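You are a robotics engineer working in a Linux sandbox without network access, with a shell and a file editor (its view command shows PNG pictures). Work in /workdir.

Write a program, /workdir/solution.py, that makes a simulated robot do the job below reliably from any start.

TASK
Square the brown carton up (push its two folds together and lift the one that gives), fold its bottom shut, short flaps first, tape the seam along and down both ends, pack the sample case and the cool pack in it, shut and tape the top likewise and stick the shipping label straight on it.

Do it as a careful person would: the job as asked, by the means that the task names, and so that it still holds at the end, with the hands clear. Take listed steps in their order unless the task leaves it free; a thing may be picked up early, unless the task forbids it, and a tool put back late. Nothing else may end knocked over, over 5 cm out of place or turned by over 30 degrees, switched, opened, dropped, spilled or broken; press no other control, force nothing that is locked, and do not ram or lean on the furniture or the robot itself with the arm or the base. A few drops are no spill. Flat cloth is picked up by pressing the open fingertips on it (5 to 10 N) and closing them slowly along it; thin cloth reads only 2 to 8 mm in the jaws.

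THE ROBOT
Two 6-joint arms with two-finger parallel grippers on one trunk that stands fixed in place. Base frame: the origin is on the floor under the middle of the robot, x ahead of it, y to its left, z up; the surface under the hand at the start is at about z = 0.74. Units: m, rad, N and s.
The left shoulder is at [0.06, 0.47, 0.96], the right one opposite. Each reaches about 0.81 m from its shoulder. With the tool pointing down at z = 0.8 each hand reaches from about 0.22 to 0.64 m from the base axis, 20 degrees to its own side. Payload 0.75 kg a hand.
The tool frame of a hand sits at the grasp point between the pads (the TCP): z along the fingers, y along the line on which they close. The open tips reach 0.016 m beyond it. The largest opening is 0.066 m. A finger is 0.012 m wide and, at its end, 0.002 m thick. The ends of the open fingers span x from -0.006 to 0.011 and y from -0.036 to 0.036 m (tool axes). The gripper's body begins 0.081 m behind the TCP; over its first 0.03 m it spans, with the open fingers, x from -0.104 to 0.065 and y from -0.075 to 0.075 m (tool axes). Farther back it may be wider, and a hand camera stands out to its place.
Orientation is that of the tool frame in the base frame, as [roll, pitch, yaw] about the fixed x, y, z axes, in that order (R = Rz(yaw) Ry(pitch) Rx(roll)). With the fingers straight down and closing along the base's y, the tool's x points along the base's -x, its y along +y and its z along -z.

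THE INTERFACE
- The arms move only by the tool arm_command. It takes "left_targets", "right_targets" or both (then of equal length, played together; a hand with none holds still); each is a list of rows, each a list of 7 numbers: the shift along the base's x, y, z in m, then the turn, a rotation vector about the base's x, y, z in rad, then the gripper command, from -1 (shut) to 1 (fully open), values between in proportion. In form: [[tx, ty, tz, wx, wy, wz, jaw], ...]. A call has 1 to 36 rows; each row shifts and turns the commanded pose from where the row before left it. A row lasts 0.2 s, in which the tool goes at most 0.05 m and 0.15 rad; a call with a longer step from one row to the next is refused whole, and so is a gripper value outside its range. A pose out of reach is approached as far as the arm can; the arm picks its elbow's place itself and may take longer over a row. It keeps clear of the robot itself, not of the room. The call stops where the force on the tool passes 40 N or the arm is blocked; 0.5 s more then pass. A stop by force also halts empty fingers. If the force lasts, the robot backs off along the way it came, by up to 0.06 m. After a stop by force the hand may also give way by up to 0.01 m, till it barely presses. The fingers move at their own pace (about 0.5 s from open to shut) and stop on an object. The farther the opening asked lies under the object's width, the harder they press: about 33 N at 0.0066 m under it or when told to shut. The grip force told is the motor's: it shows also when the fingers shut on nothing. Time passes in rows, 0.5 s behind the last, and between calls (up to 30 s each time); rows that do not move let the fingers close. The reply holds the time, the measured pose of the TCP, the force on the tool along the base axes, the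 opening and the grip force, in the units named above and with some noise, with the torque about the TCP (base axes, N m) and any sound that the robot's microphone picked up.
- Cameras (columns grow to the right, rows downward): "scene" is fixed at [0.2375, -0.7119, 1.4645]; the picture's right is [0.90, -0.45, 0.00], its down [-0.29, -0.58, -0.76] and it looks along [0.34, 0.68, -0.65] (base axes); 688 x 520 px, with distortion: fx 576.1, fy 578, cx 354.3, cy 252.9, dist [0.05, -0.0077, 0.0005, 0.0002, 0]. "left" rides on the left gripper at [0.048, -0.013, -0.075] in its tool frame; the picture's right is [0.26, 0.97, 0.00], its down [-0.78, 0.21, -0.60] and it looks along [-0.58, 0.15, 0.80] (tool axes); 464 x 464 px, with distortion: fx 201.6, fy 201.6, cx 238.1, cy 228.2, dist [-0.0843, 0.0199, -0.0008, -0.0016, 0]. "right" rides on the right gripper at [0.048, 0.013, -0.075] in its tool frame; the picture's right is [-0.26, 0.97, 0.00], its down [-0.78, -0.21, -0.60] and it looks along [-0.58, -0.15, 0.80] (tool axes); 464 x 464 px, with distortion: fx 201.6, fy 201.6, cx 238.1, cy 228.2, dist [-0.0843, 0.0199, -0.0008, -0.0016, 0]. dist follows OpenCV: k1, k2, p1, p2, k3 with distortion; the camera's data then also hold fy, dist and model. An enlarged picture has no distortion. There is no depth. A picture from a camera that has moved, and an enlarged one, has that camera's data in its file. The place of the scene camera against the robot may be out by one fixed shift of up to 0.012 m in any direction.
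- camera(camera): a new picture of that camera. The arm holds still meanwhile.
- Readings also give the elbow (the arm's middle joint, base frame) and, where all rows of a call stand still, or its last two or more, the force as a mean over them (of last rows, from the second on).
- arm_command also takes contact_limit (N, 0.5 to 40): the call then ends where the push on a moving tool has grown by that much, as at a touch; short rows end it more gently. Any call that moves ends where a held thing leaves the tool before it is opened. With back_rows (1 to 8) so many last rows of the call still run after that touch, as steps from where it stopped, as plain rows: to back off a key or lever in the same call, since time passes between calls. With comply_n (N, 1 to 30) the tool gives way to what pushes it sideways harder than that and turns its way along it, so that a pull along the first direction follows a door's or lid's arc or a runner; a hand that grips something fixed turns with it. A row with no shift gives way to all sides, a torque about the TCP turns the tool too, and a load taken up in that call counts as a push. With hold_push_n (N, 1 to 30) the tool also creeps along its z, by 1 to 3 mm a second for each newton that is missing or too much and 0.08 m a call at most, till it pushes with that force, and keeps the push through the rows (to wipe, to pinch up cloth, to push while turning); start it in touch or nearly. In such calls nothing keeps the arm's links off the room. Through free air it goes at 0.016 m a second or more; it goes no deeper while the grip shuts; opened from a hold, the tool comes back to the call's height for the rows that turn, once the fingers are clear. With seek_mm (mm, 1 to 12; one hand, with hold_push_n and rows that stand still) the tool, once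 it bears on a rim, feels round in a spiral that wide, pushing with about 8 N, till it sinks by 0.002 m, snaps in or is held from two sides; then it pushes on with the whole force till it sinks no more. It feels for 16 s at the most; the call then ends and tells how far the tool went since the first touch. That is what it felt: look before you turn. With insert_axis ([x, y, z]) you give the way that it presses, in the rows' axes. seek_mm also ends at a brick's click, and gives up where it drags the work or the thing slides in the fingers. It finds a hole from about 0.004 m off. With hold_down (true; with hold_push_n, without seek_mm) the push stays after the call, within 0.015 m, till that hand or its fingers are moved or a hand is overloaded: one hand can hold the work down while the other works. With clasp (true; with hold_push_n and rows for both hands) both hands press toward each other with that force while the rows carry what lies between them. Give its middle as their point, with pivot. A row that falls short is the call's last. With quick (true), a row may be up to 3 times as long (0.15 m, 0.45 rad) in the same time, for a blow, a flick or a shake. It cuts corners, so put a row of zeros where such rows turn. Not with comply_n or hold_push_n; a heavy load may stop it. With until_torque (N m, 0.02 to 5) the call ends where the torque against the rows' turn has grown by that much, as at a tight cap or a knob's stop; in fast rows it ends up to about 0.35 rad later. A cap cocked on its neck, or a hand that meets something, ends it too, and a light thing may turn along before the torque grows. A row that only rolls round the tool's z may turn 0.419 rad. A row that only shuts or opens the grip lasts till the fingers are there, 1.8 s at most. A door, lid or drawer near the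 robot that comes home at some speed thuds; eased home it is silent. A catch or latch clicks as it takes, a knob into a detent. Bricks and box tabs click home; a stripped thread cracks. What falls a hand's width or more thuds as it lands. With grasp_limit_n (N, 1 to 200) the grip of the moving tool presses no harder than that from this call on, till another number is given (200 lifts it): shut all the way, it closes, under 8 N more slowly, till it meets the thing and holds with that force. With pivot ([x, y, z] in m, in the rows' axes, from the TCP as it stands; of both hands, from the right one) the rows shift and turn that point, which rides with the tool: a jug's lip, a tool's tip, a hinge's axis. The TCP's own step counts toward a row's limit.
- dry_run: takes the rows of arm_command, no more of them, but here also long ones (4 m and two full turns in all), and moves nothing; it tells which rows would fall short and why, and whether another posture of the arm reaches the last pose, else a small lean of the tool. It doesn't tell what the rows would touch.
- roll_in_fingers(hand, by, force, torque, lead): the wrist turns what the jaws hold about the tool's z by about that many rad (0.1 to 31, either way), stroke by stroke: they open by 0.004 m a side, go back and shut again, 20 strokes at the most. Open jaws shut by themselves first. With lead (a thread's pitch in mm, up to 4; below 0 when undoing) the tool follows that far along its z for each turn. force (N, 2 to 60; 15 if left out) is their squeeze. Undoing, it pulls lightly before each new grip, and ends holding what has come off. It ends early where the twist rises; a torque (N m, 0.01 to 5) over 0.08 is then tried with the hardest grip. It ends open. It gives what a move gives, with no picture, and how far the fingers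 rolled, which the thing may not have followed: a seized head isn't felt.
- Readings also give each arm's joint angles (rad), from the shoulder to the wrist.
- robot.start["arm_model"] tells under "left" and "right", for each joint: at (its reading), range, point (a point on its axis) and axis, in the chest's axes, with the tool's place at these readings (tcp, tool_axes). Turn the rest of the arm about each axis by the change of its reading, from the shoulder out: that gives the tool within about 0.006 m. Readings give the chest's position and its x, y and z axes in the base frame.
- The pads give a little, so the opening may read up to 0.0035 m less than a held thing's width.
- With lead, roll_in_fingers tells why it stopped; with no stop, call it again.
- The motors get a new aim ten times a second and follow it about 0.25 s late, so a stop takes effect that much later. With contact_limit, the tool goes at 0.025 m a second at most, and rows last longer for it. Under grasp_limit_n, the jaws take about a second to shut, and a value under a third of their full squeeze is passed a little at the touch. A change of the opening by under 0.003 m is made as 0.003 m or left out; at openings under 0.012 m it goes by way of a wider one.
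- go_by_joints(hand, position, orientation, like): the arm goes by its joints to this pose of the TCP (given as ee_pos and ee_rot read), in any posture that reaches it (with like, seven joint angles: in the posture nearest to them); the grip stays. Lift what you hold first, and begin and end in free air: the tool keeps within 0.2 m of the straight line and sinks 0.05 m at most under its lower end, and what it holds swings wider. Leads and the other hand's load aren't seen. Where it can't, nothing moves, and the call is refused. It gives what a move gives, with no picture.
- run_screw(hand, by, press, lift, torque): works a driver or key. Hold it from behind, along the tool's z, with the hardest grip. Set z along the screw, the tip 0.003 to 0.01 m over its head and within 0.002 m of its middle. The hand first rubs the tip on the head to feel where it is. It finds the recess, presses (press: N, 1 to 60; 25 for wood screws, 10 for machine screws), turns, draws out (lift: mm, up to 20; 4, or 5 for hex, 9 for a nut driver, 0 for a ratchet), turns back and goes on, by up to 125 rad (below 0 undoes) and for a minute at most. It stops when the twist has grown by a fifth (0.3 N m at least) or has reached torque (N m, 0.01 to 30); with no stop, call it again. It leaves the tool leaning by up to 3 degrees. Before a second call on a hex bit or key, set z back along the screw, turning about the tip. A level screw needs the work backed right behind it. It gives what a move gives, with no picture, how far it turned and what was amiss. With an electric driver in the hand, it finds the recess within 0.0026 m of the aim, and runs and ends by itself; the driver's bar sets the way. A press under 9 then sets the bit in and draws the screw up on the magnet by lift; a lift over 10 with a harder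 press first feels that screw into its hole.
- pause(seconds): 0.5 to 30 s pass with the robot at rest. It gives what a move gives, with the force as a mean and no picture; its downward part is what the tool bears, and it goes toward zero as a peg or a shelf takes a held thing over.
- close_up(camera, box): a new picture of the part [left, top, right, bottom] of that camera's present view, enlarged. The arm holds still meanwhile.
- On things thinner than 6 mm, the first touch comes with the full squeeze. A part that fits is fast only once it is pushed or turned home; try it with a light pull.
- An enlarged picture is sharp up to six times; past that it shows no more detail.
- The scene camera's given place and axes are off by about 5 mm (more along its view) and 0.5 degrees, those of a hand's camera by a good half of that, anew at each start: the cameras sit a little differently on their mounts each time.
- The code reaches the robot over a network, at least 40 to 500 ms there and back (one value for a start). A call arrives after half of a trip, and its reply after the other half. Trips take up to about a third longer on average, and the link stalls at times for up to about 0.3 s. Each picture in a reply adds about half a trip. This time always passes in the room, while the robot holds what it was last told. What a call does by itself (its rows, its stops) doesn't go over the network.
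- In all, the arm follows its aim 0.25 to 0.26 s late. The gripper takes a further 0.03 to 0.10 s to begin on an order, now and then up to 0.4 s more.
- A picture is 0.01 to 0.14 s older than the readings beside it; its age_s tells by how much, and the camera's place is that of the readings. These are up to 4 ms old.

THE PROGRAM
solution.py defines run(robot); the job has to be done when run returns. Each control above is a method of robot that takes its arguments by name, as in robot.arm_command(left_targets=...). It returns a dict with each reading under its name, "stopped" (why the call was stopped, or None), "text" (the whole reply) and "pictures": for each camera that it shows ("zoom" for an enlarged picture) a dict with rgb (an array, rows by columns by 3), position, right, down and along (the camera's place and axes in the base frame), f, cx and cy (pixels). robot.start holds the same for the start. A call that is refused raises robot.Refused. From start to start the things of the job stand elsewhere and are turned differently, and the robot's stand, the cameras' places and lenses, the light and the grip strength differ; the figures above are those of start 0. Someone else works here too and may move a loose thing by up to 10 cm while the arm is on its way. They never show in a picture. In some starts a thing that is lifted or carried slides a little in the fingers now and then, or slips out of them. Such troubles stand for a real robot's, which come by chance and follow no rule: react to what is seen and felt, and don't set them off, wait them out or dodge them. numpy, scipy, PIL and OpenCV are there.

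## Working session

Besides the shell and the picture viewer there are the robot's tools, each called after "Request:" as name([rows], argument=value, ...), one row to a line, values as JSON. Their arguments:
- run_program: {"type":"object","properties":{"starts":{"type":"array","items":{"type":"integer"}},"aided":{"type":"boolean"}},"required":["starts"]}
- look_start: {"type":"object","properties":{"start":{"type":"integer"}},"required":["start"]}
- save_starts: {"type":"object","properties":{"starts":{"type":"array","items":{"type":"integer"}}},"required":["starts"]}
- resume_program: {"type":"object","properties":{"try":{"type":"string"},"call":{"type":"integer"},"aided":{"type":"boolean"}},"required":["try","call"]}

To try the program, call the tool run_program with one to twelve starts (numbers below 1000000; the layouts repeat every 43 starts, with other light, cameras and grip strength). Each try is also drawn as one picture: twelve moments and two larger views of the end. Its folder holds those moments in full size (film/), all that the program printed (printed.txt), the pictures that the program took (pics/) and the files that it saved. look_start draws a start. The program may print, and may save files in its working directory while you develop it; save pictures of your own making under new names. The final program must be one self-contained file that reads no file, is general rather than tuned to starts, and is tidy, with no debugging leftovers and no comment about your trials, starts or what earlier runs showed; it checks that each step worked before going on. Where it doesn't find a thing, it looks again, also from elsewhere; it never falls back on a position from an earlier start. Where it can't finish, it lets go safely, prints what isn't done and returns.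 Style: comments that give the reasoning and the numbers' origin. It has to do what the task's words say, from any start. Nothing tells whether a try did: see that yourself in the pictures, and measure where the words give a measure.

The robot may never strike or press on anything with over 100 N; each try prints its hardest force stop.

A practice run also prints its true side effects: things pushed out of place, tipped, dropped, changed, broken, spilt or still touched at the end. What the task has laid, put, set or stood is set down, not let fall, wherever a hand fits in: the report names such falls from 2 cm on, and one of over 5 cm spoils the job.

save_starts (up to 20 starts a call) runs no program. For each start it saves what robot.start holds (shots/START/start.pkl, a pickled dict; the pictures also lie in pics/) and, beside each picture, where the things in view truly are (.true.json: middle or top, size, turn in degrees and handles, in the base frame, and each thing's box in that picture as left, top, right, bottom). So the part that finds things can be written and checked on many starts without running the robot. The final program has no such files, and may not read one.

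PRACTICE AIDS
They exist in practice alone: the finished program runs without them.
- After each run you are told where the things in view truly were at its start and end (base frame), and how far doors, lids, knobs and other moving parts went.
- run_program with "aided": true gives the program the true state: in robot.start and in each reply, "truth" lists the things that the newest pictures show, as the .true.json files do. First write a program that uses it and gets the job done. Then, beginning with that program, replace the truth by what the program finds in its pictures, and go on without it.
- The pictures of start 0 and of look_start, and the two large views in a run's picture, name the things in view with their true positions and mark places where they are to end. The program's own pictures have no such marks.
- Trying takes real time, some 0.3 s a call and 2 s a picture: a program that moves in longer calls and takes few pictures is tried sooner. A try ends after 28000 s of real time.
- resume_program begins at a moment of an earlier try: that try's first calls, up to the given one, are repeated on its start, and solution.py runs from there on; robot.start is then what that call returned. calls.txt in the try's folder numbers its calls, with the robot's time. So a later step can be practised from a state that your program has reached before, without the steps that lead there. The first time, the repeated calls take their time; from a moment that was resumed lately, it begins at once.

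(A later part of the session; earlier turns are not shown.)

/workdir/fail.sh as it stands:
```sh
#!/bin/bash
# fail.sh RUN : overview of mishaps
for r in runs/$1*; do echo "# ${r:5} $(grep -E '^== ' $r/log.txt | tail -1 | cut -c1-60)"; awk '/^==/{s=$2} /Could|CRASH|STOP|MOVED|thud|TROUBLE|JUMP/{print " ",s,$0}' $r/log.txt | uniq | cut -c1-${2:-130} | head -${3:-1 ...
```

Request:
run_program(starts=[1094,1100,2059,2061,2062,2022,2023,2024,2025,2031], aided=true)

```text
start 1094: the program ran to its end; ended at 1158 s after 798 calls; force stops 0; side effects: none; picture: runs/096_start1094/film.png
truly, at the start (base frame, m): brown carton middle [0.333, 0.041, 0.742], turned -102.0 degrees; sample case middle [0.341, 0.344, 0.771], turned 9.0 degrees; brown carton inside top [0.29, 0.05, 0.816], turned -102.0 degrees; cool pack middle [0.358, 0.242, 0.761], turned 9.0 degrees; shipping label middle [0.556, 0.227, 0.815], turned -105.0 degrees; brown carton back wall middle [0.303, -0.101, 0.751], turned to 178.0 degrees (shut 90.0, open 0.0); brown carton left wall middle [0.34, 0.072, 0.748], turned to 2.0 degrees (shut 90.0, open 0.0); brown carton front top flap middle [0.419, 0.022, 0.742], turned to 0.0 degrees (shut 90.0, open 0.0); brown carton left top flap middle [0.422, 0.055, 0.748], turned to 0.0 degrees (shut 90.0, open 0.0); brown carton back top flap middle [0.389, -0.119, 0.751], turned to 0.0 degrees (shut 90.0, open 0.0); cold goods tray middle [0.35, 0.293, 0.748], turned 9.0 degrees; brown carton front bottom flap middle [0.248, 0.059, 0.742], turned to 0.0 degrees (shut 90.0, open 0.0); brown carton left bottom flap middle [0.258, 0.09, 0.748], turned to 0.0 degrees (shut 90.0, open 0.0); brown carton back bottom flap middle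 [0.218, -0.083, 0.751], turned to 0.0 degrees (shut 90.0, open 0.0); label feeder middle [0.581, 0.22, 0.777], turned -105.0 degrees; teal scrub top middle [0.734, 0.479, 0.781], its own corners (two of the hem, then the upper outer ends) [[0.62, 0.485, 0.742], [0.751, 0.504, 0.741], [0.634, 0.378, 0.746], [0.663, 0.548, 0.741]], the middle of its top edge [0.867, 0.452, 0.743], 13% lying open
truly, at the end (base frame, m): brown carton middle [0.381, -0.212, 0.792], turned 176.0 degrees; shipping label middle [0.388, -0.115, 0.845], turned -94.0 degrees; brown carton front top flap middle [0.383, -0.175, 0.843], turned to 90.2 degrees (shut 90.0, open 0.0); brown carton right top flap middle [0.313, -0.132, 0.839], turned to 89.9 degrees (shut 90.0, open 0.0); red tape gun middle [0.403, -0.435, 0.769], turned -23.0 degrees; brown carton left top flap middle [0.453, -0.144, 0.839], turned to 89.9 degrees (shut 90.0, open 0.0); cold goods tray middle [0.35, 0.293, 0.748], turned 9.0 degrees; brown carton back top flap middle [0.383, -0.1, 0.843], turned to 90.2 degrees (shut 90.0, open 0.0); brown carton right wall middle [0.277, -0.13, 0.792], turned to 87.8 degrees (shut 90.0, open 0.0); brown carton back wall middle [0.386, -0.063, 0.792], turned to 92.2 degrees (shut 90.0, open 0.0); brown carton right bottom flap middle [0.313, -0.132, 0.745], turned to 89.7 degrees (shut 90.0, open 0.0); brown carton left wall middle [0.49, -0.145, 0.792], turned to 87.8 degrees (shut 90.0, open 0.0); label feeder middle [0.581, 0.22, 0.777], turned -105.0 degrees
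truly, parts that move: brown carton back wall turns from 90 (shut) to 0 (open) degrees: 178 at the start, 45 to 178 on the way, 92.2 at the end; brown carton left wall turns from 90 (shut) to 0 (open) degrees: 2 at the start, 2 to 135 on the way, 87.8 at the end; brown carton front top flap turns from 90 (shut) to 0 (open) degrees: 0 at the start, -64.7 to 90.4 on the way, 90.2 at the end; brown carton left top flap turns from 90 (shut) to 0 (open) degrees: 0 at the start, 0 to 142.3 on the way, 89.9 at the end; brown carton back top flap turns from 90 (shut) to 0 (open) degrees: 0 at the start, -78.6 to 90.4 on the way, 90.2 at the end; brown carton front bottom flap turns from 90 (shut) to 0 (open) degrees: 0 at the start, -2.2 to 90.4 on the way, 90 at the end; brown carton left bottom flap turns from 90 (shut) to 0 (open) degrees: 0 at the start, 0 to 152.7 on the way, 89.7 at the end; brown carton back bottom flap turns from 90 (shut) to 0 (open) degrees: 0 at the start, 0 to 90.4 on the way, 90 at the end

start 1100: the program ran to its end; ended at 1324 s after 804 calls; force stops 0; side effects: none; picture: runs/096_start1100/film.png
truly, at the start (base frame, m): brown carton middle [0.367, -0.078, 0.742], turned -90.0 degrees; sample case middle [0.38, 0.214, 0.771], turned -172.0 degrees; brown carton inside top [0.322, -0.078, 0.816], turned -90.0 degrees; cool pack middle [0.366, 0.316, 0.761], turned -172.0 degrees; shipping label middle [0.536, 0.14, 0.815], turned -90.0 degrees; cold goods tray middle [0.373, 0.265, 0.748], turned -172.0 degrees; brown carton left bottom flap middle [0.283, -0.045, 0.748], turned to 0.0 degrees (shut 90.0, open 0.0); label feeder middle [0.562, 0.14, 0.777], turned -90.0 degrees; brown carton front bottom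 flap middle [0.279, -0.078, 0.742], turned to 0.0 degrees (shut 90.0, open 0.0); brown carton left wall middle [0.367, -0.045, 0.748], turned to 2.0 degrees (shut 90.0, open 0.0); brown carton back bottom flap middle [0.279, -0.223, 0.751], turned to 0.0 degrees (shut 90.0, open 0.0); brown carton back wall middle [0.367, -0.223, 0.751], turned to 178.0 degrees (shut 90.0, open 0.0); brown carton left top flap middle [0.451, -0.045, 0.748], turned to 0.0 degrees (shut 90.0, open 0.0); brown carton front top flap middle [0.455, -0.078, 0.742], turned to 0.0 degrees (shut 90.0, open 0.0); brown carton back top flap middle [0.455, -0.223, 0.751], turned to 0.0 degrees (shut 90.0, open 0.0)
truly, at the end (base frame, m): brown carton middle [0.39, -0.22, 0.792], turned 179.0 degrees; shipping label middle [0.392, -0.123, 0.845], turned -91.0 degrees; brown carton front top flap middle [0.391, -0.183, 0.843], turned to 90.2 degrees (shut 90.0, open 0.0); brown carton right top flap middle [0.321, -0.143, 0.839], turned to 89.9 degrees (shut 90.0, open 0.0); red tape gun middle [0.389, -0.444, 0.769], turned 4.0 degrees; cold goods tray middle [0.373, 0.265, 0.748], turned -172.0 degrees; brown carton back top flap middle [0.39, -0.108, 0.843], turned to 90.3 degrees (shut 90.0, open 0.0); brown carton right wall middle [0.284, -0.143, 0.792], turned to 89.2 degrees (shut 90.0, open 0.0); brown carton left top flap middle [0.46, -0.147, 0.839], turned to 89.9 degrees (shut 90.0, open 0.0); brown carton back wall middle [0.391, -0.071, 0.792], turned to 90.8 degrees (shut 90.0, open 0.0); brown carton right bottom flap middle [0.321, -0.143, 0.745], turned to 89.7 degrees (shut 90.0, open 0.0); label feeder middle [0.562, 0.14, 0.777], turned -90.0 degrees; brown carton left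 wall middle [0.497, -0.148, 0.792], turned to 89.2 degrees (shut 90.0, open 0.0)
truly, parts that move: brown carton left bottom flap turns from 90 (shut) to 0 (open) degrees: 0 at the start, 0 to 153.7 on the way, 89.7 at the end; brown carton front bottom flap turns from 90 (shut) to 0 (open) degrees: 0 at the start, -2 to 90.4 on the way, 90 at the end; brown carton left wall turns from 90 (shut) to 0 (open) degrees: 2 at the start, 2 to 134.3 on the way, 89.2 at the end; brown carton back bottom flap turns from 90 (shut) to 0 (open) degrees: 0 at the start, 0 to 90.4 on the way, 90 at the end; brown carton back wall turns from 90 (shut) to 0 (open) degrees: 178 at the start, 45.7 to 178 on the way, 90.8 at the end; brown carton left top flap turns from 90 (shut) to 0 (open) degrees: 0 at the start, 0 to 138 on the way, 89.9 at the end; brown carton front top flap turns from 90 (shut) to 0 (open) degrees: 0 at the start, -69.2 to 90.6 on the way, 90.2 at the end; brown carton back top flap turns from 90 (shut) to 0 (open) degrees: 0 at the start, -65.3 to 90.5 on the way, 90.3 at the end

start 2059: the program ran to its end; ended at 1166 s after 780 calls; force stops 0; side effects: none; picture: runs/096_start2059/film.png
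truly, at the start (base frame, m): brown carton middle [0.345, -0.101, 0.742], turned -53.0 degrees; sample case middle [0.398, 0.144, 0.771], turned -161.0 degrees; brown carton inside top [0.309, -0.127, 0.816], turned -53.0 degrees; cool pack middle [0.364, 0.242, 0.761], turned -161.0 degrees; shipping label middle [0.565, 0.097, 0.815], turned -83.0 degrees; brown carton left wall middle [0.325, -0.074, 0.748], turned to 2.0 degrees (shut 90.0, open 0.0); brown carton left bottom flap middle [0.258, -0.125, 0.748], turned to 0.0 degrees (shut 90.0, open 0.0); brown carton front bottom flap middle [0.275, -0.153, 0.742], turned to 0.0 degrees (shut 90.0, open 0.0); brown carton back wall middle [0.431, -0.217, 0.751], turned to 178.0 degrees (shut 90.0, open 0.0); brown carton left top flap middle [0.392, -0.024, 0.748], turned to 0.0 degrees (shut 90.0, open 0.0); brown carton back bottom flap middle [0.361, -0.269, 0.751], turned to 0.0 degrees (shut 90.0, open 0.0); brown carton front top flap middle [0.415, -0.048, 0.742], turned to 0.0 degrees (shut 90.0, open 0.0); cold goods tray middle [0.381, 0.193, 0.748], turned -161.0 degrees; brown carton back top flap middle [0.502, -0.164, 0.751], turned to 0.0 degrees (shut 90.0, open 0.0); label feeder middle [0.591, 0.1, 0.777], turned -83.0 degrees; red tape gun middle [0.41, -0.496, 0.769], turned -19.0 degrees
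truly, at the end (base frame, m): brown carton middle [0.381, -0.216, 0.792], turned 175.0 degrees; shipping label middle [0.386, -0.119, 0.845], turned -97.0 degrees; brown carton front top flap middle [0.384, -0.179, 0.843], turned to 90.2 degrees (shut 90.0, open 0.0); brown carton right top flap middle [0.314, -0.134, 0.839], turned to 89.9 degrees (shut 90.0, open 0.0); cold goods tray middle [0.381, 0.193, 0.748], turned -161.0 degrees; red tape gun middle [0.398, -0.484, 0.769], turned -14.0 degrees; brown carton left top flap middle [0.453, -0.148, 0.839], turned to 89.9 degrees (shut 90.0, open 0.0); brown carton back top flap middle [0.383, -0.104, 0.843], turned to 90.2 degrees (shut 90.0, open 0.0); brown carton right wall middle [0.277, -0.133, 0.792], turned to 87.4 degrees (shut 90.0, open 0.0); brown carton back wall middle [0.386, -0.067, 0.792], turned to 92.6 degrees (shut 90.0, open 0.0); brown carton left wall middle [0.49, -0.15, 0.792], turned to 87.4 degrees (shut 90.0, open 0.0); label feeder middle [0.591, 0.1, 0.777], turned -83.0 degrees
truly, parts that move: brown carton left wall turns from 90 (shut) to 0 (open) degrees: 2 at the start, 2 to 135 on the way, 87.4 at the end; brown carton left bottom flap turns from 90 (shut) to 0 (open) degrees: 0 at the start, 0 to 153 on the way, 89.7 at the end; brown carton front bottom flap turns from 90 (shut) to 0 (open) degrees: 0 at the start, -2.1 to 90.4 on the way, 90 at the end; brown carton back wall turns from 90 (shut) to 0 (open) degrees: 178 at the start, 45 to 178 on the way, 92.6 at the end; brown carton left top flap turns from 90 (shut) to 0 (open) degrees: 0 at the start, 0 to 146.2 on the way, 89.9 at the end; brown carton back bottom flap turns from 90 (shut) to 0 (open) degrees: 0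 at the start, 0 to 90.4 on the way, 90 at the end; brown carton front top flap turns from 90 (shut) to 0 (open) degrees: 0 at the start, -68.2 to 90.4 on the way, 90.2 at the end; brown carton back top flap turns from 90 (shut) to 0 (open) degrees: 0 at the start, -71.7 to 90.4 on the way, 90.2 at the end

start 2061: the program ran to its end; ended at 1381 s after 786 calls; force stops 0; side effects: none; picture: runs/096_start2061/film.png
truly, at the start (base frame, m): brown carton middle [0.367, -0.078, 0.742], turned -90.0 degrees; sample case middle [0.414, 0.17, 0.771], turned -90.0 degrees; brown carton inside top [0.322, -0.078, 0.816], turned -90.0 degrees; cool pack middle [0.31, 0.17, 0.761], turned -90.0 degrees; shipping label middle [0.536, 0.14, 0.815], turned -90.0 degrees; brown carton left wall middle [0.367, -0.045, 0.748], turned to 2.0 degrees (shut 90.0, open 0.0); brown carton left bottom flap middle [0.283, -0.045, 0.748], turned to 0.0 degrees (shut 90.0, open 0.0); brown carton front bottom flap middle [0.279, -0.078, 0.742], turned to 0.0 degrees (shut 90.0, open 0.0); brown carton back wall middle [0.367, -0.223, 0.751], turned to 178.0 degrees (shut 90.0, open 0.0); brown carton back bottom flap middle [0.279, -0.223, 0.751], turned to 0.0 degrees (shut 90.0, open 0.0); cold goods tray middle [0.362, 0.17, 0.748], turned -90.0 degrees; brown carton left top flap middle [0.451, -0.045, 0.748], turned to 0.0 degrees (shut 90.0, open 0.0); brown carton front top flap middle [0.455, -0.078, 0.742], turned to 0.0 degrees (shut 90.0, open 0.0); brown carton back top flap middle [0.455, -0.223, 0.751], turned to 0.0 degrees (shut 90.0, open 0.0); label feeder middle [0.562, 0.14, 0.777], turned -90.0 degrees; red tape gun middle [0.407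, -0.45, 0.769], turned 0.0 degrees
truly, at the end (base frame, m): brown carton middle [0.381, -0.213, 0.792], turned 176.0 degrees; shipping label middle [0.389, -0.115, 0.845], turned -94.0 degrees; brown carton front top flap middle [0.383, -0.176, 0.843], turned to 90.1 degrees (shut 90.0, open 0.0); brown carton right top flap middle [0.314, -0.132, 0.839], turned to 89.9 degrees (shut 90.0, open 0.0); cold goods tray middle [0.362, 0.17, 0.748], turned -90.0 degrees; red tape gun middle [0.396, -0.449, 0.769], turned 4.0 degrees; brown carton left top flap middle [0.454, -0.144, 0.839], turned to 89.9 degrees (shut 90.0, open 0.0); brown carton back top flap middle [0.384, -0.101, 0.843], turned to 90.2 degrees (shut 90.0, open 0.0); brown carton right wall middle [0.277, -0.13, 0.792], turned to 88.1 degrees (shut 90.0, open 0.0); brown carton back wall middle [0.387, -0.064, 0.792], turned to 91.9 degrees (shut 90.0, open 0.0); brown carton right bottom flap middle [0.314, -0.132, 0.745], turned to 89.7 degrees (shut 90.0, open 0.0); label feeder middle [0.562, 0.14, 0.777], turned -90.0 degrees; brown carton left wall middle [0.49, -0.146, 0.792], turned to 88.1 degrees (shut 90.0, open 0.0); brown carton back bottom flap middle [0.384, -0.101, 0.742], turned to 90.0 degrees (shut 90.0, open 0.0)
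truly, parts that move: brown carton left wall turns from 90 (shut) to 0 (open) degrees: 2 at the start, 2 to 135 on the way, 88.1 at the end; brown carton left bottom flap turns from 90 (shut) to 0 (open) degrees: 0 at the start, 0 to 153 on the way, 89.7 at the end; brown carton front bottom flap turns from 90 (shut) to 0 (open) degrees: 0 at the start, -1.9 to 90.5 on the way, 90 at the end; brown carton back wall turns from 90 (shut) to 0 (open) degrees: 178 at the start, 45 to 178 on the way, 91.9 at the end; brown carton back bottom flap turns from 90 (shut) to 0 (open) degrees: 0 at the start, 0 to 90.5 on the way, 90 at the end; brown carton left top flap turns from 90 (shut) to 0 (open) degrees: 0 at the start, 0 to 145.6 on the way, 89.9 at the end; brown carton front top flap turns from 90 (shut) to 0 (open) degrees: 0 at the start, -67 to 90.4 on the way, 90.1 at the end; brown carton back top flap turns from 90 (shut) to 0 (open) degrees: 0 at the start, -77.8 to 90.3 on the way, 90.2 at the end

start 2062: the program ran to its end; ended at 420 s after 250 calls; force stops 0; side effects: none; picture: runs/096_start2062/film.png
truly, at the start (base frame, m): brown carton middle [0.367, -0.128, 0.742], turned -90.0 degrees; sample case middle [0.414, 0.12, 0.771], turned -90.0 degrees; brown carton inside top [0.322, -0.128, 0.816], turned -90.0 degrees; cool pack middle [0.31, 0.12, 0.761], turned -90.0 degrees; shipping label middle [0.536, 0.09, 0.815], turned -90.0 degrees; brown carton back wall middle [0.367, -0.273, 0.751], turned to 178.0 degrees (shut 90.0, open 0.0); brown carton back bottom flap middle [0.28, -0.273, 0.751], turned to 0.0 degrees (shut 90.0, open 0.0); brown carton back top flap middle [0.455, -0.273, 0.751], turned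 to 0.0 degrees (shut 90.0, open 0.0); brown carton left wall middle [0.367, -0.095, 0.748], turned to 2.0 degrees (shut 90.0, open 0.0); brown carton front bottom flap middle [0.279, -0.128, 0.742], turned to 0.0 degrees (shut 90.0, open 0.0); brown carton left bottom flap middle [0.283, -0.095, 0.748], turned to 0.0 degrees (shut 90.0, open 0.0); brown carton front top flap middle [0.455, -0.128, 0.742], turned to 0.0 degrees (shut 90.0, open 0.0); brown carton left top flap middle [0.451, -0.095, 0.748], turned to 0.0 degrees (shut 90.0, open 0.0); cold goods tray middle [0.362, 0.12, 0.748], turned -90.0 degrees; red tape gun middle [0.407, -0.5, 0.769], turned 0.0 degrees; label feeder middle [0.562, 0.09, 0.777], turned -90.0 degrees
truly, at the end (base frame, m): brown carton middle [0.38, -0.21, 0.864], turned -2.0 degrees; sample case middle [0.414, 0.12, 0.771], turned -90.0 degrees; brown carton inside top [0.382, -0.136, 0.909], turned -2.0 degrees; cool pack middle [0.31, 0.12, 0.761], turned -90.0 degrees; shipping label middle [0.536, 0.09, 0.815], turned -90.0 degrees; brown carton front bottom flap middle [0.38, -0.182, 0.938], turned to 50.9 degrees (shut 90.0, open 0.0); brown carton left bottom flap middle [0.315, -0.135, 0.909], turned to 93.0 degrees (shut 90.0, open 0.0); brown carton left wall middle [0.278, -0.133, 0.864], turned to 87.3 degrees (shut 90.0, open 0.0); brown carton back bottom flap middle [0.39, -0.091, 0.937], turned to 53.1 degrees (shut 90.0, open 0.0); brown carton right bottom flap middle [0.455, -0.137, 0.909], turned to 93.2 degrees (shut 90.0, open 0.0); cold goods tray middle [0.362, 0.12, 0.748], turned -90.0 degrees; brown carton front top flap middle [0.38, -0.21, 0.776], turned to 0.4 degrees (shut 90.0, open 0.0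); brown carton back wall middle [0.391, -0.062, 0.864], turned to 92.7 degrees (shut 90.0, open 0.0); brown carton left top flap middle [0.278, -0.133, 0.78], turned to 0.0 degrees (shut 90.0, open 0.0); brown carton back top flap middle [0.391, -0.062, 0.776], turned to 0.5 degrees (shut 90.0, open 0.0); label feeder middle [0.562, 0.09, 0.777], turned -90.0 degrees
truly, parts that move: brown carton back wall turns from 90 (shut) to 0 (open) degrees: 178 at the start, 47.4 to 178 on the way, 92.7 at the end; brown carton back bottom flap turns from 90 (shut) to 0 (open) degrees: 0 at the start, 0 to 90.4 on the way, 53.1 at the end; brown carton back top flap turns from 90 (shut) to 0 (open) degrees: 0 at the start, -0.4 to 1.2 on the way, 0.5 at the end; brown carton left wall turns from 90 (shut) to 0 (open) degrees: 2 at the start, 2 to 132.6 on the way, 87.3 at the end; brown carton front bottom flap turns from 90 (shut) to 0 (open) degrees: 0 at the start, -2 to 87.1 on the way, 50.9 at the end; brown carton left bottom flap turns from 90 (shut) to 0 (open) degrees: 0 at the start, 0 to 153.3 on the way, 93 at the end; brown carton front top flap turns from 90 (shut) to 0 (open) degrees: 0 at the start, -1 to 1.2 on the way, 0.4 at the end; brown carton left top flap turns from 90 (shut) to 0 (open) degrees: 0 at the start, 0 to 0 on the way, 0 at the end

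start 2022: the program ran to its end; ended at 1330 s after 764 calls; force stops 0; side effects: none; picture: runs/096_start2022/film.png
truly, at the start (base frame, m): brown carton middle [0.386, -0.147, 0.742], turned -78.0 degrees; sample case middle [0.446, 0.139, 0.771], turned -103.0 degrees; brown carton inside top [0.342, -0.156, 0.816], turned -78.0 degrees; cool pack middle [0.344, 0.163, 0.761], turned -103.0 degrees; shipping label middle [0.586, 0.09, 0.815], turned -79.0 degrees; brown carton left wall middle [0.379, -0.115, 0.748], turned to 2.0 degrees (shut 90.0, open 0.0); brown carton front bottom flap middle [0.3, -0.165, 0.742], turned to 0.0 degrees (shut 90.0, open 0.0); brown carton left bottom flap middle [0.297, -0.132, 0.748], turned to 0.0 degrees (shut 90.0, open 0.0); brown carton back wall middle [0.416, -0.288, 0.751], turned to 178.0 degrees (shut 90.0, open 0.0); brown carton back bottom flap middle [0.331, -0.307, 0.751], turned to 0.0 degrees (shut 90.0, open 0.0); brown carton left top flap middle [0.46, -0.097, 0.748], turned to 0.0 degrees (shut 90.0, open 0.0); brown carton front top flap middle [0.471, -0.128, 0.742], turned to 0.0 degrees (shut 90.0, open 0.0); cold goods tray middle [0.395, 0.151, 0.748], turned -103.0 degrees; brown carton right wall middle [0.423, -0.32, 0.744], turned to 2.0 degrees (shut 90.0, open 0.0); brown carton back top flap middle [0.502, -0.27, 0.751], turned to 0.0 degrees (shut 90.0, open 0.0); brown carton right bottom flap middle [0.341, -0.338, 0.744], turned to -0.0 degrees (shut 90.0, open 0.0)
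truly, at the end (base frame, m): brown carton middle [0.382, -0.215, 0.792], turned 176.0 degrees; shipping label middle [0.389, -0.116, 0.845], turned -93.0 degrees; brown carton front top flap middle [0.385, -0.178, 0.843], turned to 90.2 degrees (shut 90.0, open 0.0); brown carton right top flap middle [0.314, -0.134, 0.839], turned to 89.9 degrees (shut 90.0, open 0.0); cold goods tray middle [0.395, 0.151, 0.748], turned -103.0 degrees; brown carton left top flap middle [0.454, -0.146, 0.839], turned to 89.9 degrees (shut 90.0, open 0.0); brown carton back top flap middle [0.383, -0.103, 0.843], turned to 90.3 degrees (shut 90.0, open 0.0); brown carton right wall middle [0.277, -0.134, 0.792], turned to 87.4 degrees (shut 90.0, open 0.0); red tape gun middle [0.458, -0.502, 0.769], turned 7.0 degrees; brown carton back wall middle [0.386, -0.066, 0.792], turned to 92.6 degrees (shut 90.0, open 0.0); brown carton left wall middle [0.491, -0.147, 0.792], turned to 87.4 degrees (shut 90.0, open 0.0); label feeder middle [0.612, 0.095, 0.777], turned -79.0 degrees
truly, parts that move: brown carton left wall turns from 90 (shut) to 0 (open) degrees: 2 at the start, 2 to 135 on the way, 87.4 at the end; brown carton front bottom flap turns from 90 (shut) to 0 (open) degrees: 0 at the start, -2 to 90.5 on the way, 90 at the end; brown carton left bottom flap turns from 90 (shut) to 0 (open) degrees: 0 at the start, 0 to 154.2 on the way, 89.7 at the end; brown carton back wall turns from 90 (shut) to 0 (open) degrees: 178 at the start, 45 to 178 on the way, 92.6 at the end; brown carton back bottom flap turns from 90 (shut) to 0 (open) degrees: 0 at the start, 0 to 90.4 on the way, 90 at the end; brown carton left top flap turns from 90 (shut) to 0 (open) degrees: 0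 at the start, 0 to 146.2 on the way, 89.9 at the end; brown carton front top flap turns from 90 (shut) to 0 (open) degrees: 0 at the start, -69.5 to 90.4 on the way, 90.2 at the end; brown carton right wall turns from 90 (shut) to 0 (open) degrees: 2 at the start, 2 to 135 on the way, 87.4 at the end

start 2023: the program ran to its end; ended at 1115 s after 780 calls; force stops 0; side effects: none; picture: runs/096_start2023/film.png
truly, at the start (base frame, m): brown carton middle [0.467, -0.078, 0.742], turned -90.0 degrees; sample case middle [0.459, 0.246, 0.771], turned -10.0 degrees; brown carton inside top [0.422, -0.078, 0.816], turned -90.0 degrees; cool pack middle [0.441, 0.144, 0.761], turned -9.0 degrees; shipping label middle [0.636, 0.14, 0.815], turned -90.0 degrees; brown carton left bottom flap middle [0.383, -0.045, 0.748], turned to 0.0 degrees (shut 90.0, open 0.0); cold goods tray middle [0.45, 0.195, 0.748], turned -10.0 degrees; brown carton front bottom flap middle [0.379, -0.078, 0.742], turned to 0.0 degrees (shut 90.0, open 0.0); brown carton left wall middle [0.467, -0.045, 0.748], turned to 2.0 degrees (shut 90.0, open 0.0); brown carton back bottom flap middle [0.379, -0.223, 0.751], turned to 0.0 degrees (shut 90.0, open 0.0); brown carton back wall middle [0.467, -0.223, 0.751], turned to 178.0 degrees (shut 90.0, open 0.0); brown carton left top flap middle [0.551, -0.045, 0.748], turned to 0.0 degrees (shut 90.0, open 0.0); brown carton front top flap middle [0.555, -0.078, 0.742], turned to 0.0 degrees (shut 90.0, open 0.0); label feeder middle [0.662, 0.14, 0.777], turned -90.0 degrees; brown carton back top flap middle [0.555, -0.223, 0.751], turned to 0.0 degrees (shut 90.0, open 0.0)
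truly, at the end (base frame, m): brown carton middle [0.396, -0.213, 0.792], turned 176.0 degrees; shipping label middle [0.4, -0.112, 0.845], turned -93.0 degrees; brown carton front top flap middle [0.399, -0.176, 0.843], turned to 90.2 degrees (shut 90.0, open 0.0); brown carton right top flap middle [0.33, -0.132, 0.839], turned to 89.9 degrees (shut 90.0, open 0.0); brown carton left top flap middle [0.469, -0.145, 0.839], turned to 89.9 degrees (shut 90.0, open 0.0); brown carton right wall middle [0.293, -0.13, 0.792], turned to 87.9 degrees (shut 90.0, open 0.0); brown carton back top flap middle [0.4, -0.101, 0.843], turned to 90.3 degrees (shut 90.0, open 0.0); cold goods tray middle [0.45, 0.195, 0.748], turned -9.0 degrees; red tape gun middle [0.496, -0.446, 0.769], turned 3.0 degrees; brown carton back wall middle [0.402, -0.064, 0.792], turned to 92.1 degrees (shut 90.0, open 0.0); brown carton right bottom flap middle [0.33, -0.132, 0.745], turned to 89.7 degrees (shut 90.0, open 0.0); brown carton left wall middle [0.506, -0.146, 0.792], turned to 87.9 degrees (shut 90.0, open 0.0); label feeder middle [0.662, 0.14, 0.777], turned -90.0 degrees
truly, parts that move: brown carton left bottom flap turns from 90 (shut) to 0 (open) degrees: 0 at the start, 0 to 154.7 on the way, 89.7 at the end; brown carton front bottom flap turns from 90 (shut) to 0 (open) degrees: 0 at the start, -2 to 90.5 on the way, 90.1 at the end; brown carton left wall turns from 90 (shut) to 0 (open) degrees: 2 at the start, 2 to 135 on the way, 87.9 at the end; brown carton back bottom flap turns from 90 (shut) to 0 (open) degrees: 0 at the start, 0 to 90.5 on the way, 90 at the end; brown carton back wall turns from 90 (shut) to 0 (open) degrees: 178 at the start, 45 to 178 on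 the way, 92.1 at the end; brown carton left top flap turns from 90 (shut) to 0 (open) degrees: 0 at the start, 0 to 146.5 on the way, 89.9 at the end; brown carton front top flap turns from 90 (shut) to 0 (open) degrees: 0 at the start, -68.1 to 90.4 on the way, 90.2 at the end; brown carton back top flap turns from 90 (shut) to 0 (open) degrees: 0 at the start, -79.6 to 90.4 on the way, 90.3 at the end

start 2024: the program ran to its end; ended at 1046 s after 694 calls; force stops 0; side effects: none; picture: runs/096_start2024/film.png
truly, at the start (base frame, m): brown carton middle [0.416, -0.114, 0.742], turned -87.0 degrees; sample case middle [0.388, 0.117, 0.771], turned 177.0 degrees; brown carton inside top [0.371, -0.117, 0.816], turned -87.0 degrees; cool pack middle [0.394, 0.221, 0.761], turned 177.0 degrees; shipping label middle [0.615, 0.072, 0.815], turned -77.0 degrees; brown carton back bottom flap middle [0.337, -0.264, 0.751], turned to 0.0 degrees (shut 90.0, open 0.0); brown carton back wall middle [0.424, -0.259, 0.751], turned to 178.0 degrees (shut 90.0, open 0.0); brown carton front bottom flap middle [0.328, -0.12, 0.742], turned to 0.0 degrees (shut 90.0, open 0.0); brown carton left bottom flap middle [0.33, -0.087, 0.748], turned to 0.0 degrees (shut 90.0, open 0.0); brown carton left wall middle [0.414, -0.082, 0.748], turned to 2.0 degrees (shut 90.0, open 0.0); brown carton back top flap middle [0.512, -0.254, 0.751], turned to 0.0 degrees (shut 90.0, open 0.0); brown carton front top flap middle [0.503, -0.109, 0.742], turned to 0.0 degrees (shut 90.0, open 0.0); brown carton left top flap middle [0.497, -0.077, 0.748], turned to 0.0 degrees (shut 90.0, open 0.0); cold goods tray middle [0.391, 0.169, 0.748], turned 177.0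 degrees; red tape gun middle [0.441, -0.491, 0.769], turned 16.0 degrees
truly, at the end (base frame, m): brown carton middle [0.383, -0.21, 0.792], turned 175.0 degrees; sample case middle [0.361, -0.161, 0.774], turned -5.0 degrees; shipping label middle [0.615, 0.072, 0.815], turned -77.0 degrees; brown carton front top flap middle [0.386, -0.18, 0.865], turned to 53.3 degrees (shut 90.0, open 0.0); brown carton right top flap middle [0.316, -0.128, 0.839], turned to 90.1 degrees (shut 90.0, open 0.0); cold goods tray middle [0.391, 0.169, 0.748], turned 177.0 degrees; brown carton back top flap middle [0.386, -0.09, 0.865], turned to 53.0 degrees (shut 90.0, open 0.0); brown carton left top flap middle [0.456, -0.142, 0.838], turned to 91.6 degrees (shut 90.0, open 0.0); brown carton right wall middle [0.279, -0.127, 0.792], turned to 87.3 degrees (shut 90.0, open 0.0); brown carton back wall middle [0.389, -0.061, 0.792], turned to 92.7 degrees (shut 90.0, open 0.0); brown carton right bottom flap middle [0.316, -0.128, 0.745], turned to 89.8 degrees (shut 90.0, open 0.0); brown carton left wall middle [0.492, -0.144, 0.792], turned to 87.3 degrees (shut 90.0, open 0.0); label feeder middle [0.64, 0.078, 0.777], turned -77.0 degrees
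truly, parts that move: brown carton back bottom flap turns from 90 (shut) to 0 (open) degrees: 0 at the start, 0 to 90.4 on the way, 90.1 at the end; brown carton back wall turns from 90 (shut) to 0 (open) degrees: 178 at the start, 45 to 178 on the way, 92.7 at the end; brown carton front bottom flap turns from 90 (shut) to 0 (open) degrees: 0 at the start, -2.2 to 90.4 on the way, 90.1 at the end; brown carton left bottom flap turns from 90 (shut) to 0 (open) degrees: 0 at the start, 0 to 152.8 on the way, 89.8 at the end; brown carton left wall turns from 90 (shut) to 0 (open) degrees: 2 at the start, 2 to 135 on the way, 87.3 at the end; brown carton back top flap turns from 90 (shut) to 0 (open) degrees: 0 at the start, -78.4 to 90.3 on the way, 53 at the end; brown carton front top flap turns from 90 (shut) to 0 (open) degrees: 0 at the start, -72.9 to 90.4 on the way, 53.3 at the end; brown carton left top flap turns from 90 (shut) to 0 (open) degrees: 0 at the start, 0 to 150.2 on the way, 91.6 at the end

start 2025: the program ran to its end; ended at 1288 s after 673 calls; force stops 0; side effects: none; picture: runs/096_start2025/film.png
truly, at the start (base frame, m): brown carton middle [0.476, -0.159, 0.742], turned -106.0 degrees; sample case middle [0.501, 0.137, 0.771], turned -88.0 degrees; brown carton inside top [0.433, -0.147, 0.816], turned -106.0 degrees; cool pack middle [0.397, 0.132, 0.761], turned -88.0 degrees; shipping label middle [0.663, 0.128, 0.815], turned -112.0 degrees; brown carton front bottom flap middle [0.392, -0.135, 0.742], turned to 0.0 degrees (shut 90.0, open 0.0); brown carton left bottom flap middle [0.404, -0.104, 0.748], turned to 0.0 degrees (shut 90.0, open 0.0); brown carton back bottom flap middle [0.352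, -0.274, 0.751], turned to 0.0 degrees (shut 90.0, open 0.0); brown carton left wall middle [0.485, -0.127, 0.748], turned to 2.0 degrees (shut 90.0, open 0.0); brown carton back wall middle [0.436, -0.298, 0.751], turned to 178.0 degrees (shut 90.0, open 0.0); brown carton left top flap middle [0.565, -0.15, 0.748], turned to 0.0 degrees (shut 90.0, open 0.0); brown carton front top flap middle [0.56, -0.183, 0.742], turned to 0.0 degrees (shut 90.0, open 0.0); brown carton back top flap middle [0.521, -0.322, 0.751], turned to 0.0 degrees (shut 90.0, open 0.0); cold goods tray middle [0.449, 0.134, 0.748], turned -88.0 degrees; red tape gun middle [0.535, -0.475, 0.769], turned -16.0 degrees
truly, at the end (base frame, m): brown carton middle [0.515, -0.21, 0.792], turned 177.0 degrees; sample case middle [0.343, -0.159, 0.767], turned -90.0 degrees; brown carton inside top [0.519, -0.136, 0.748], turned 177.0 degrees; cool pack middle [0.504, -0.099, 0.764], turned 178.0 degrees; shipping label middle [0.663, 0.128, 0.815], turned -112.0 degrees; brown carton front top flap middle [0.514, -0.232, 0.872], turned to -37.5 degrees (shut 90.0, open 0.0); brown carton right top flap middle [0.41, -0.13, 0.876], turned to -0.3 degrees (shut 90.0, open 0.0); cold goods tray middle [0.449, 0.134, 0.748], turned -88.0 degrees; brown carton back top flap middle [0.519, -0.034, 0.869], turned to -46.3 degrees (shut 90.0, open 0.0); brown carton right wall middle [0.41, -0.13, 0.792], turned to 87.8 degrees (shut 90.0, open 0.0); red tape gun middle [0.527, -0.47, 0.769], turned -14.0 degrees; brown carton right bottom flap middle [0.447, -0.131, 0.746], turned to 89.9 degrees (shut 90.0, open 0.0); brown carton back wall middle [0.518, -0.061, 0.792], turned to 92.2 degrees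 (shut 90.0, open 0.0); brown carton front bottom flap middle [0.517, -0.173, 0.742], turned to 90.2 degrees (shut 90.0, open 0.0); brown carton left top flap middle [0.623, -0.141, 0.876], turned to 0.6 degrees (shut 90.0, open 0.0); brown carton back bottom flap middle [0.516, -0.098, 0.742], turned to 90.1 degrees (shut 90.0, open 0.0)
truly, parts that move: brown carton front bottom flap turns from 90 (shut) to 0 (open) degrees: 0 at the start, -2 to 90.5 on the way, 90.2 at the end; brown carton left bottom flap turns from 90 (shut) to 0 (open) degrees: 0 at the start, 0 to 154 on the way, 89.9 at the end; brown carton back bottom flap turns from 90 (shut) to 0 (open) degrees: 0 at the start, 0 to 90.5 on the way, 90.1 at the end; brown carton left wall turns from 90 (shut) to 0 (open) degrees: 2 at the start, 2 to 135 on the way, 87.8 at the end; brown carton back wall turns from 90 (shut) to 0 (open) degrees: 178 at the start, 45 to 178 on the way, 92.2 at the end; brown carton left top flap turns from 90 (shut) to 0 (open) degrees: 0 at the start, 0 to 0.6 on the way, 0.6 at the end; brown carton front top flap turns from 90 (shut) to 0 (open) degrees: 0 at the start, -67.4 to 2.4 on the way, -37.5 at the end; brown carton back top flap turns from 90 (shut) to 0 (open) degrees: 0 at the start, -81.3 to 5.5 on the way, -46.3 at the end

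start 2031: the program ran to its end; ended at 1166 s after 777 calls; force stops 0; side effects: none; picture: runs/096_start2031/film.png
truly, at the start (base frame, m): sample case middle [0.405, 0.155, 0.771], turned 166.0 degrees; brown carton inside top [0.441, -0.046, 0.816], turned -125.0 degrees; cool pack middle [0.43, 0.256, 0.761], turned 166.0 degrees; shipping label middle [0.63, 0.167, 0.815], turned -107.0 degrees; cold goods tray middle [0.417, 0.206, 0.748], turned 166.0 degrees; brown carton back bottom flap middle [0.323, -0.141, 0.751], turned to 0.0 degrees (shut 90.0, open 0.0); brown carton right bottom flap middle [0.308, -0.17, 0.744], turned to -0.0 degrees (shut 90.0, open 0.0); brown carton left bottom flap middle [0.427, 0.003, 0.748], turned to 0.0 degrees (shut 90.0, open 0.0); brown carton back wall middle [0.395, -0.19, 0.751], turned to 178.0 degrees (shut 90.0, open 0.0); brown carton front bottom flap middle [0.405, -0.021, 0.742], turned to 0.0 degrees (shut 90.0, open 0.0); brown carton right wall middle [0.376, -0.218, 0.744], turned to 2.0 degrees (shut 90.0, open 0.0); brown carton left wall middle [0.496, -0.044, 0.748], turned to 2.0 degrees (shut 90.0, open 0.0); brown carton back top flap middle [0.467, -0.24, 0.751], turned to 0.0 degrees (shut 90.0, open 0.0); brown carton right top flap middle [0.445, -0.265, 0.744], turned to -0.0 degrees (shut 90.0, open 0.0); brown carton front top flap middle [0.549, -0.121, 0.742], turned to 0.0 degrees (shut 90.0, open 0.0); label feeder middle [0.655, 0.16, 0.777], turned -107.0 degrees
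truly, at the end (base frame, m): brown carton middle [0.384, -0.214, 0.792], turned 176.0 degrees; shipping label middle [0.387, -0.118, 0.845], turned -95.0 degrees; brown carton front top flap middle [0.387, -0.177, 0.843], turned to 90.2 degrees (shut 90.0, open 0.0); brown carton right top flap middle [0.316, -0.134, 0.839], turned to 90.0 degrees (shut 90.0, open 0.0); cold goods tray middle [0.417, 0.206, 0.748], turned 166.0 degrees; brown carton left top flap middle [0.456, -0.146, 0.839], turned to 90.0 degrees (shut 90.0, open 0.0); brown carton back top flap middle [0.385, -0.102, 0.843], turned to 90.3 degrees (shut 90.0, open 0.0); brown carton right wall middle [0.279, -0.133, 0.792], turned to 87.3 degrees (shut 90.0, open 0.0); red tape gun middle [0.464, -0.48, 0.769], turned -14.0 degrees; brown carton back wall middle [0.388, -0.066, 0.792], turned to 92.7 degrees (shut 90.0, open 0.0); brown carton left wall middle [0.492, -0.147, 0.792], turned to 87.3 degrees (shut 90.0, open 0.0); label feeder middle [0.655, 0.16, 0.777], turned -107.0 degrees
truly, parts that move: brown carton back bottom flap turns from 90 (shut) to 0 (open) degrees: 0 at the start, 0 to 90.4 on the way, 90.1 at the end; brown carton right bottom flap turns from 90 (shut) to 0 (open) degrees: -0 at the start, -0 to 153 on the way, 89.8 at the end; brown carton left bottom flap turns from 90 (shut) to 0 (open) degrees: 0 at the start, 0 to 154.3 on the way, 89.7 at the end; brown carton back wall turns from 90 (shut) to 0 (open) degrees: 178 at the start, 45 to 178 on the way, 92.7 at the end; brown carton front bottom flap turns from 90 (shut) to 0 (open) degrees: 0 at the start, -2 to 90.4 on the way, 90 at the end; brown carton right wall turns from 90 (shut) to 0 (open) degrees: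 2 at the start, 2 to 135 on the way, 87.3 at the end; brown carton left wall turns from 90 (shut) to 0 (open) degrees: 2 at the start, 2 to 135 on the way, 87.3 at the end; brown carton back top flap turns from 90 (shut) to 0 (open) degrees: 0 at the start, -81 to 90.3 on the way, 90.3 at the end
```

```bash
cd /workdir; ./fail.sh 096 2>&1 | cut -c1-150
```

```text
# 096_start1094 == 17 ALL DONE (call 789, t 1121, real 3148)
# 096_start1100 == 17 ALL DONE (call 795, t 1283, real 3152)
# 096_start2022 == 17 ALL DONE (call 755, t 1290, real 3171)
# 096_start2023 == 17 ALL DONE (call 771, t 1077, real 2821)
# 096_start2024 == 13 tape the top (call 645, t 943, real 2414)
  6   STOP 314 stopped in row 17 (right hand): the held thing left the tool; the commanded pose is now the measured one
  6   [314] heard: thud
  6 Could not lay the tape gun aside: stopped in row 17 (right hand): the held thing left the tool; the commanded pose is now the 
  6   MOVED tape gun [226 300]
  6   JUMP tape gun [229 297]
  6 Could not lay the tape gun aside: the right hand has no room to get at the tape gun.
  13 Could not tape the top: the right hand has no room to get at the tape gun.
  13 TROUBLE 691 gave up [ 0.25 -0.6  -0.6  -1.71 -1.41 -1.07]
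# 096_start2025 == 11 pack the sample case (call 576, t 1131, real 2781)
  7 Could not tip the carton on its end: the carton does not stay where it is seen.
  11   MOVED sample case [26 -47]
  11   JUMP sample case [24 -46]
  11 Could not pack the sample case: the sample case has been moved.
  11 Could not pack the sample case: the left hand has no room to bring the sample case.
  11 TROUBLE 670 gave up [ 0.24 -0.61  0.25  0.25  0.25  0.25]
# 096_start2031 == 17 ALL DONE (call 768, t 1127, real 3165)
  2   JUMP carton [33 11]
  3   STOP 144 stopped in row 5 (right hand): the held thing left the tool; the commanded pose is now the measured one
# 096_start2059 == 17 ALL DONE (call 771, t 1128, real 2937)
# 096_start2061 == 17 ALL DONE (call 777, t 1338, real 3285)
  3   STOP 150 stopped in row 5 (left hand): the held thing left the tool; the commanded pose is now the measured one
# 096_start2062 == 5 tape the bottom (call 178, t 286, real 768)
  5   STOP 196 stopped in row 1 (right hand): the held thing left the tool; the commanded pose is now the measured one
  5 Could not tape the bottom: stopped in row 1 (right hand): the held thing left the tool; the commanded pose is now the measured
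  5   MOVED tape gun [219 9]
  5   JUMP tape gun [225 7]
  5 Could not tape the bottom: the right hand has no room to get at the tape gun.
  5 TROUBLE 247 gave up [ 0.25 -0.32 -0.32 -0.56 -0.32 -0.32]
```

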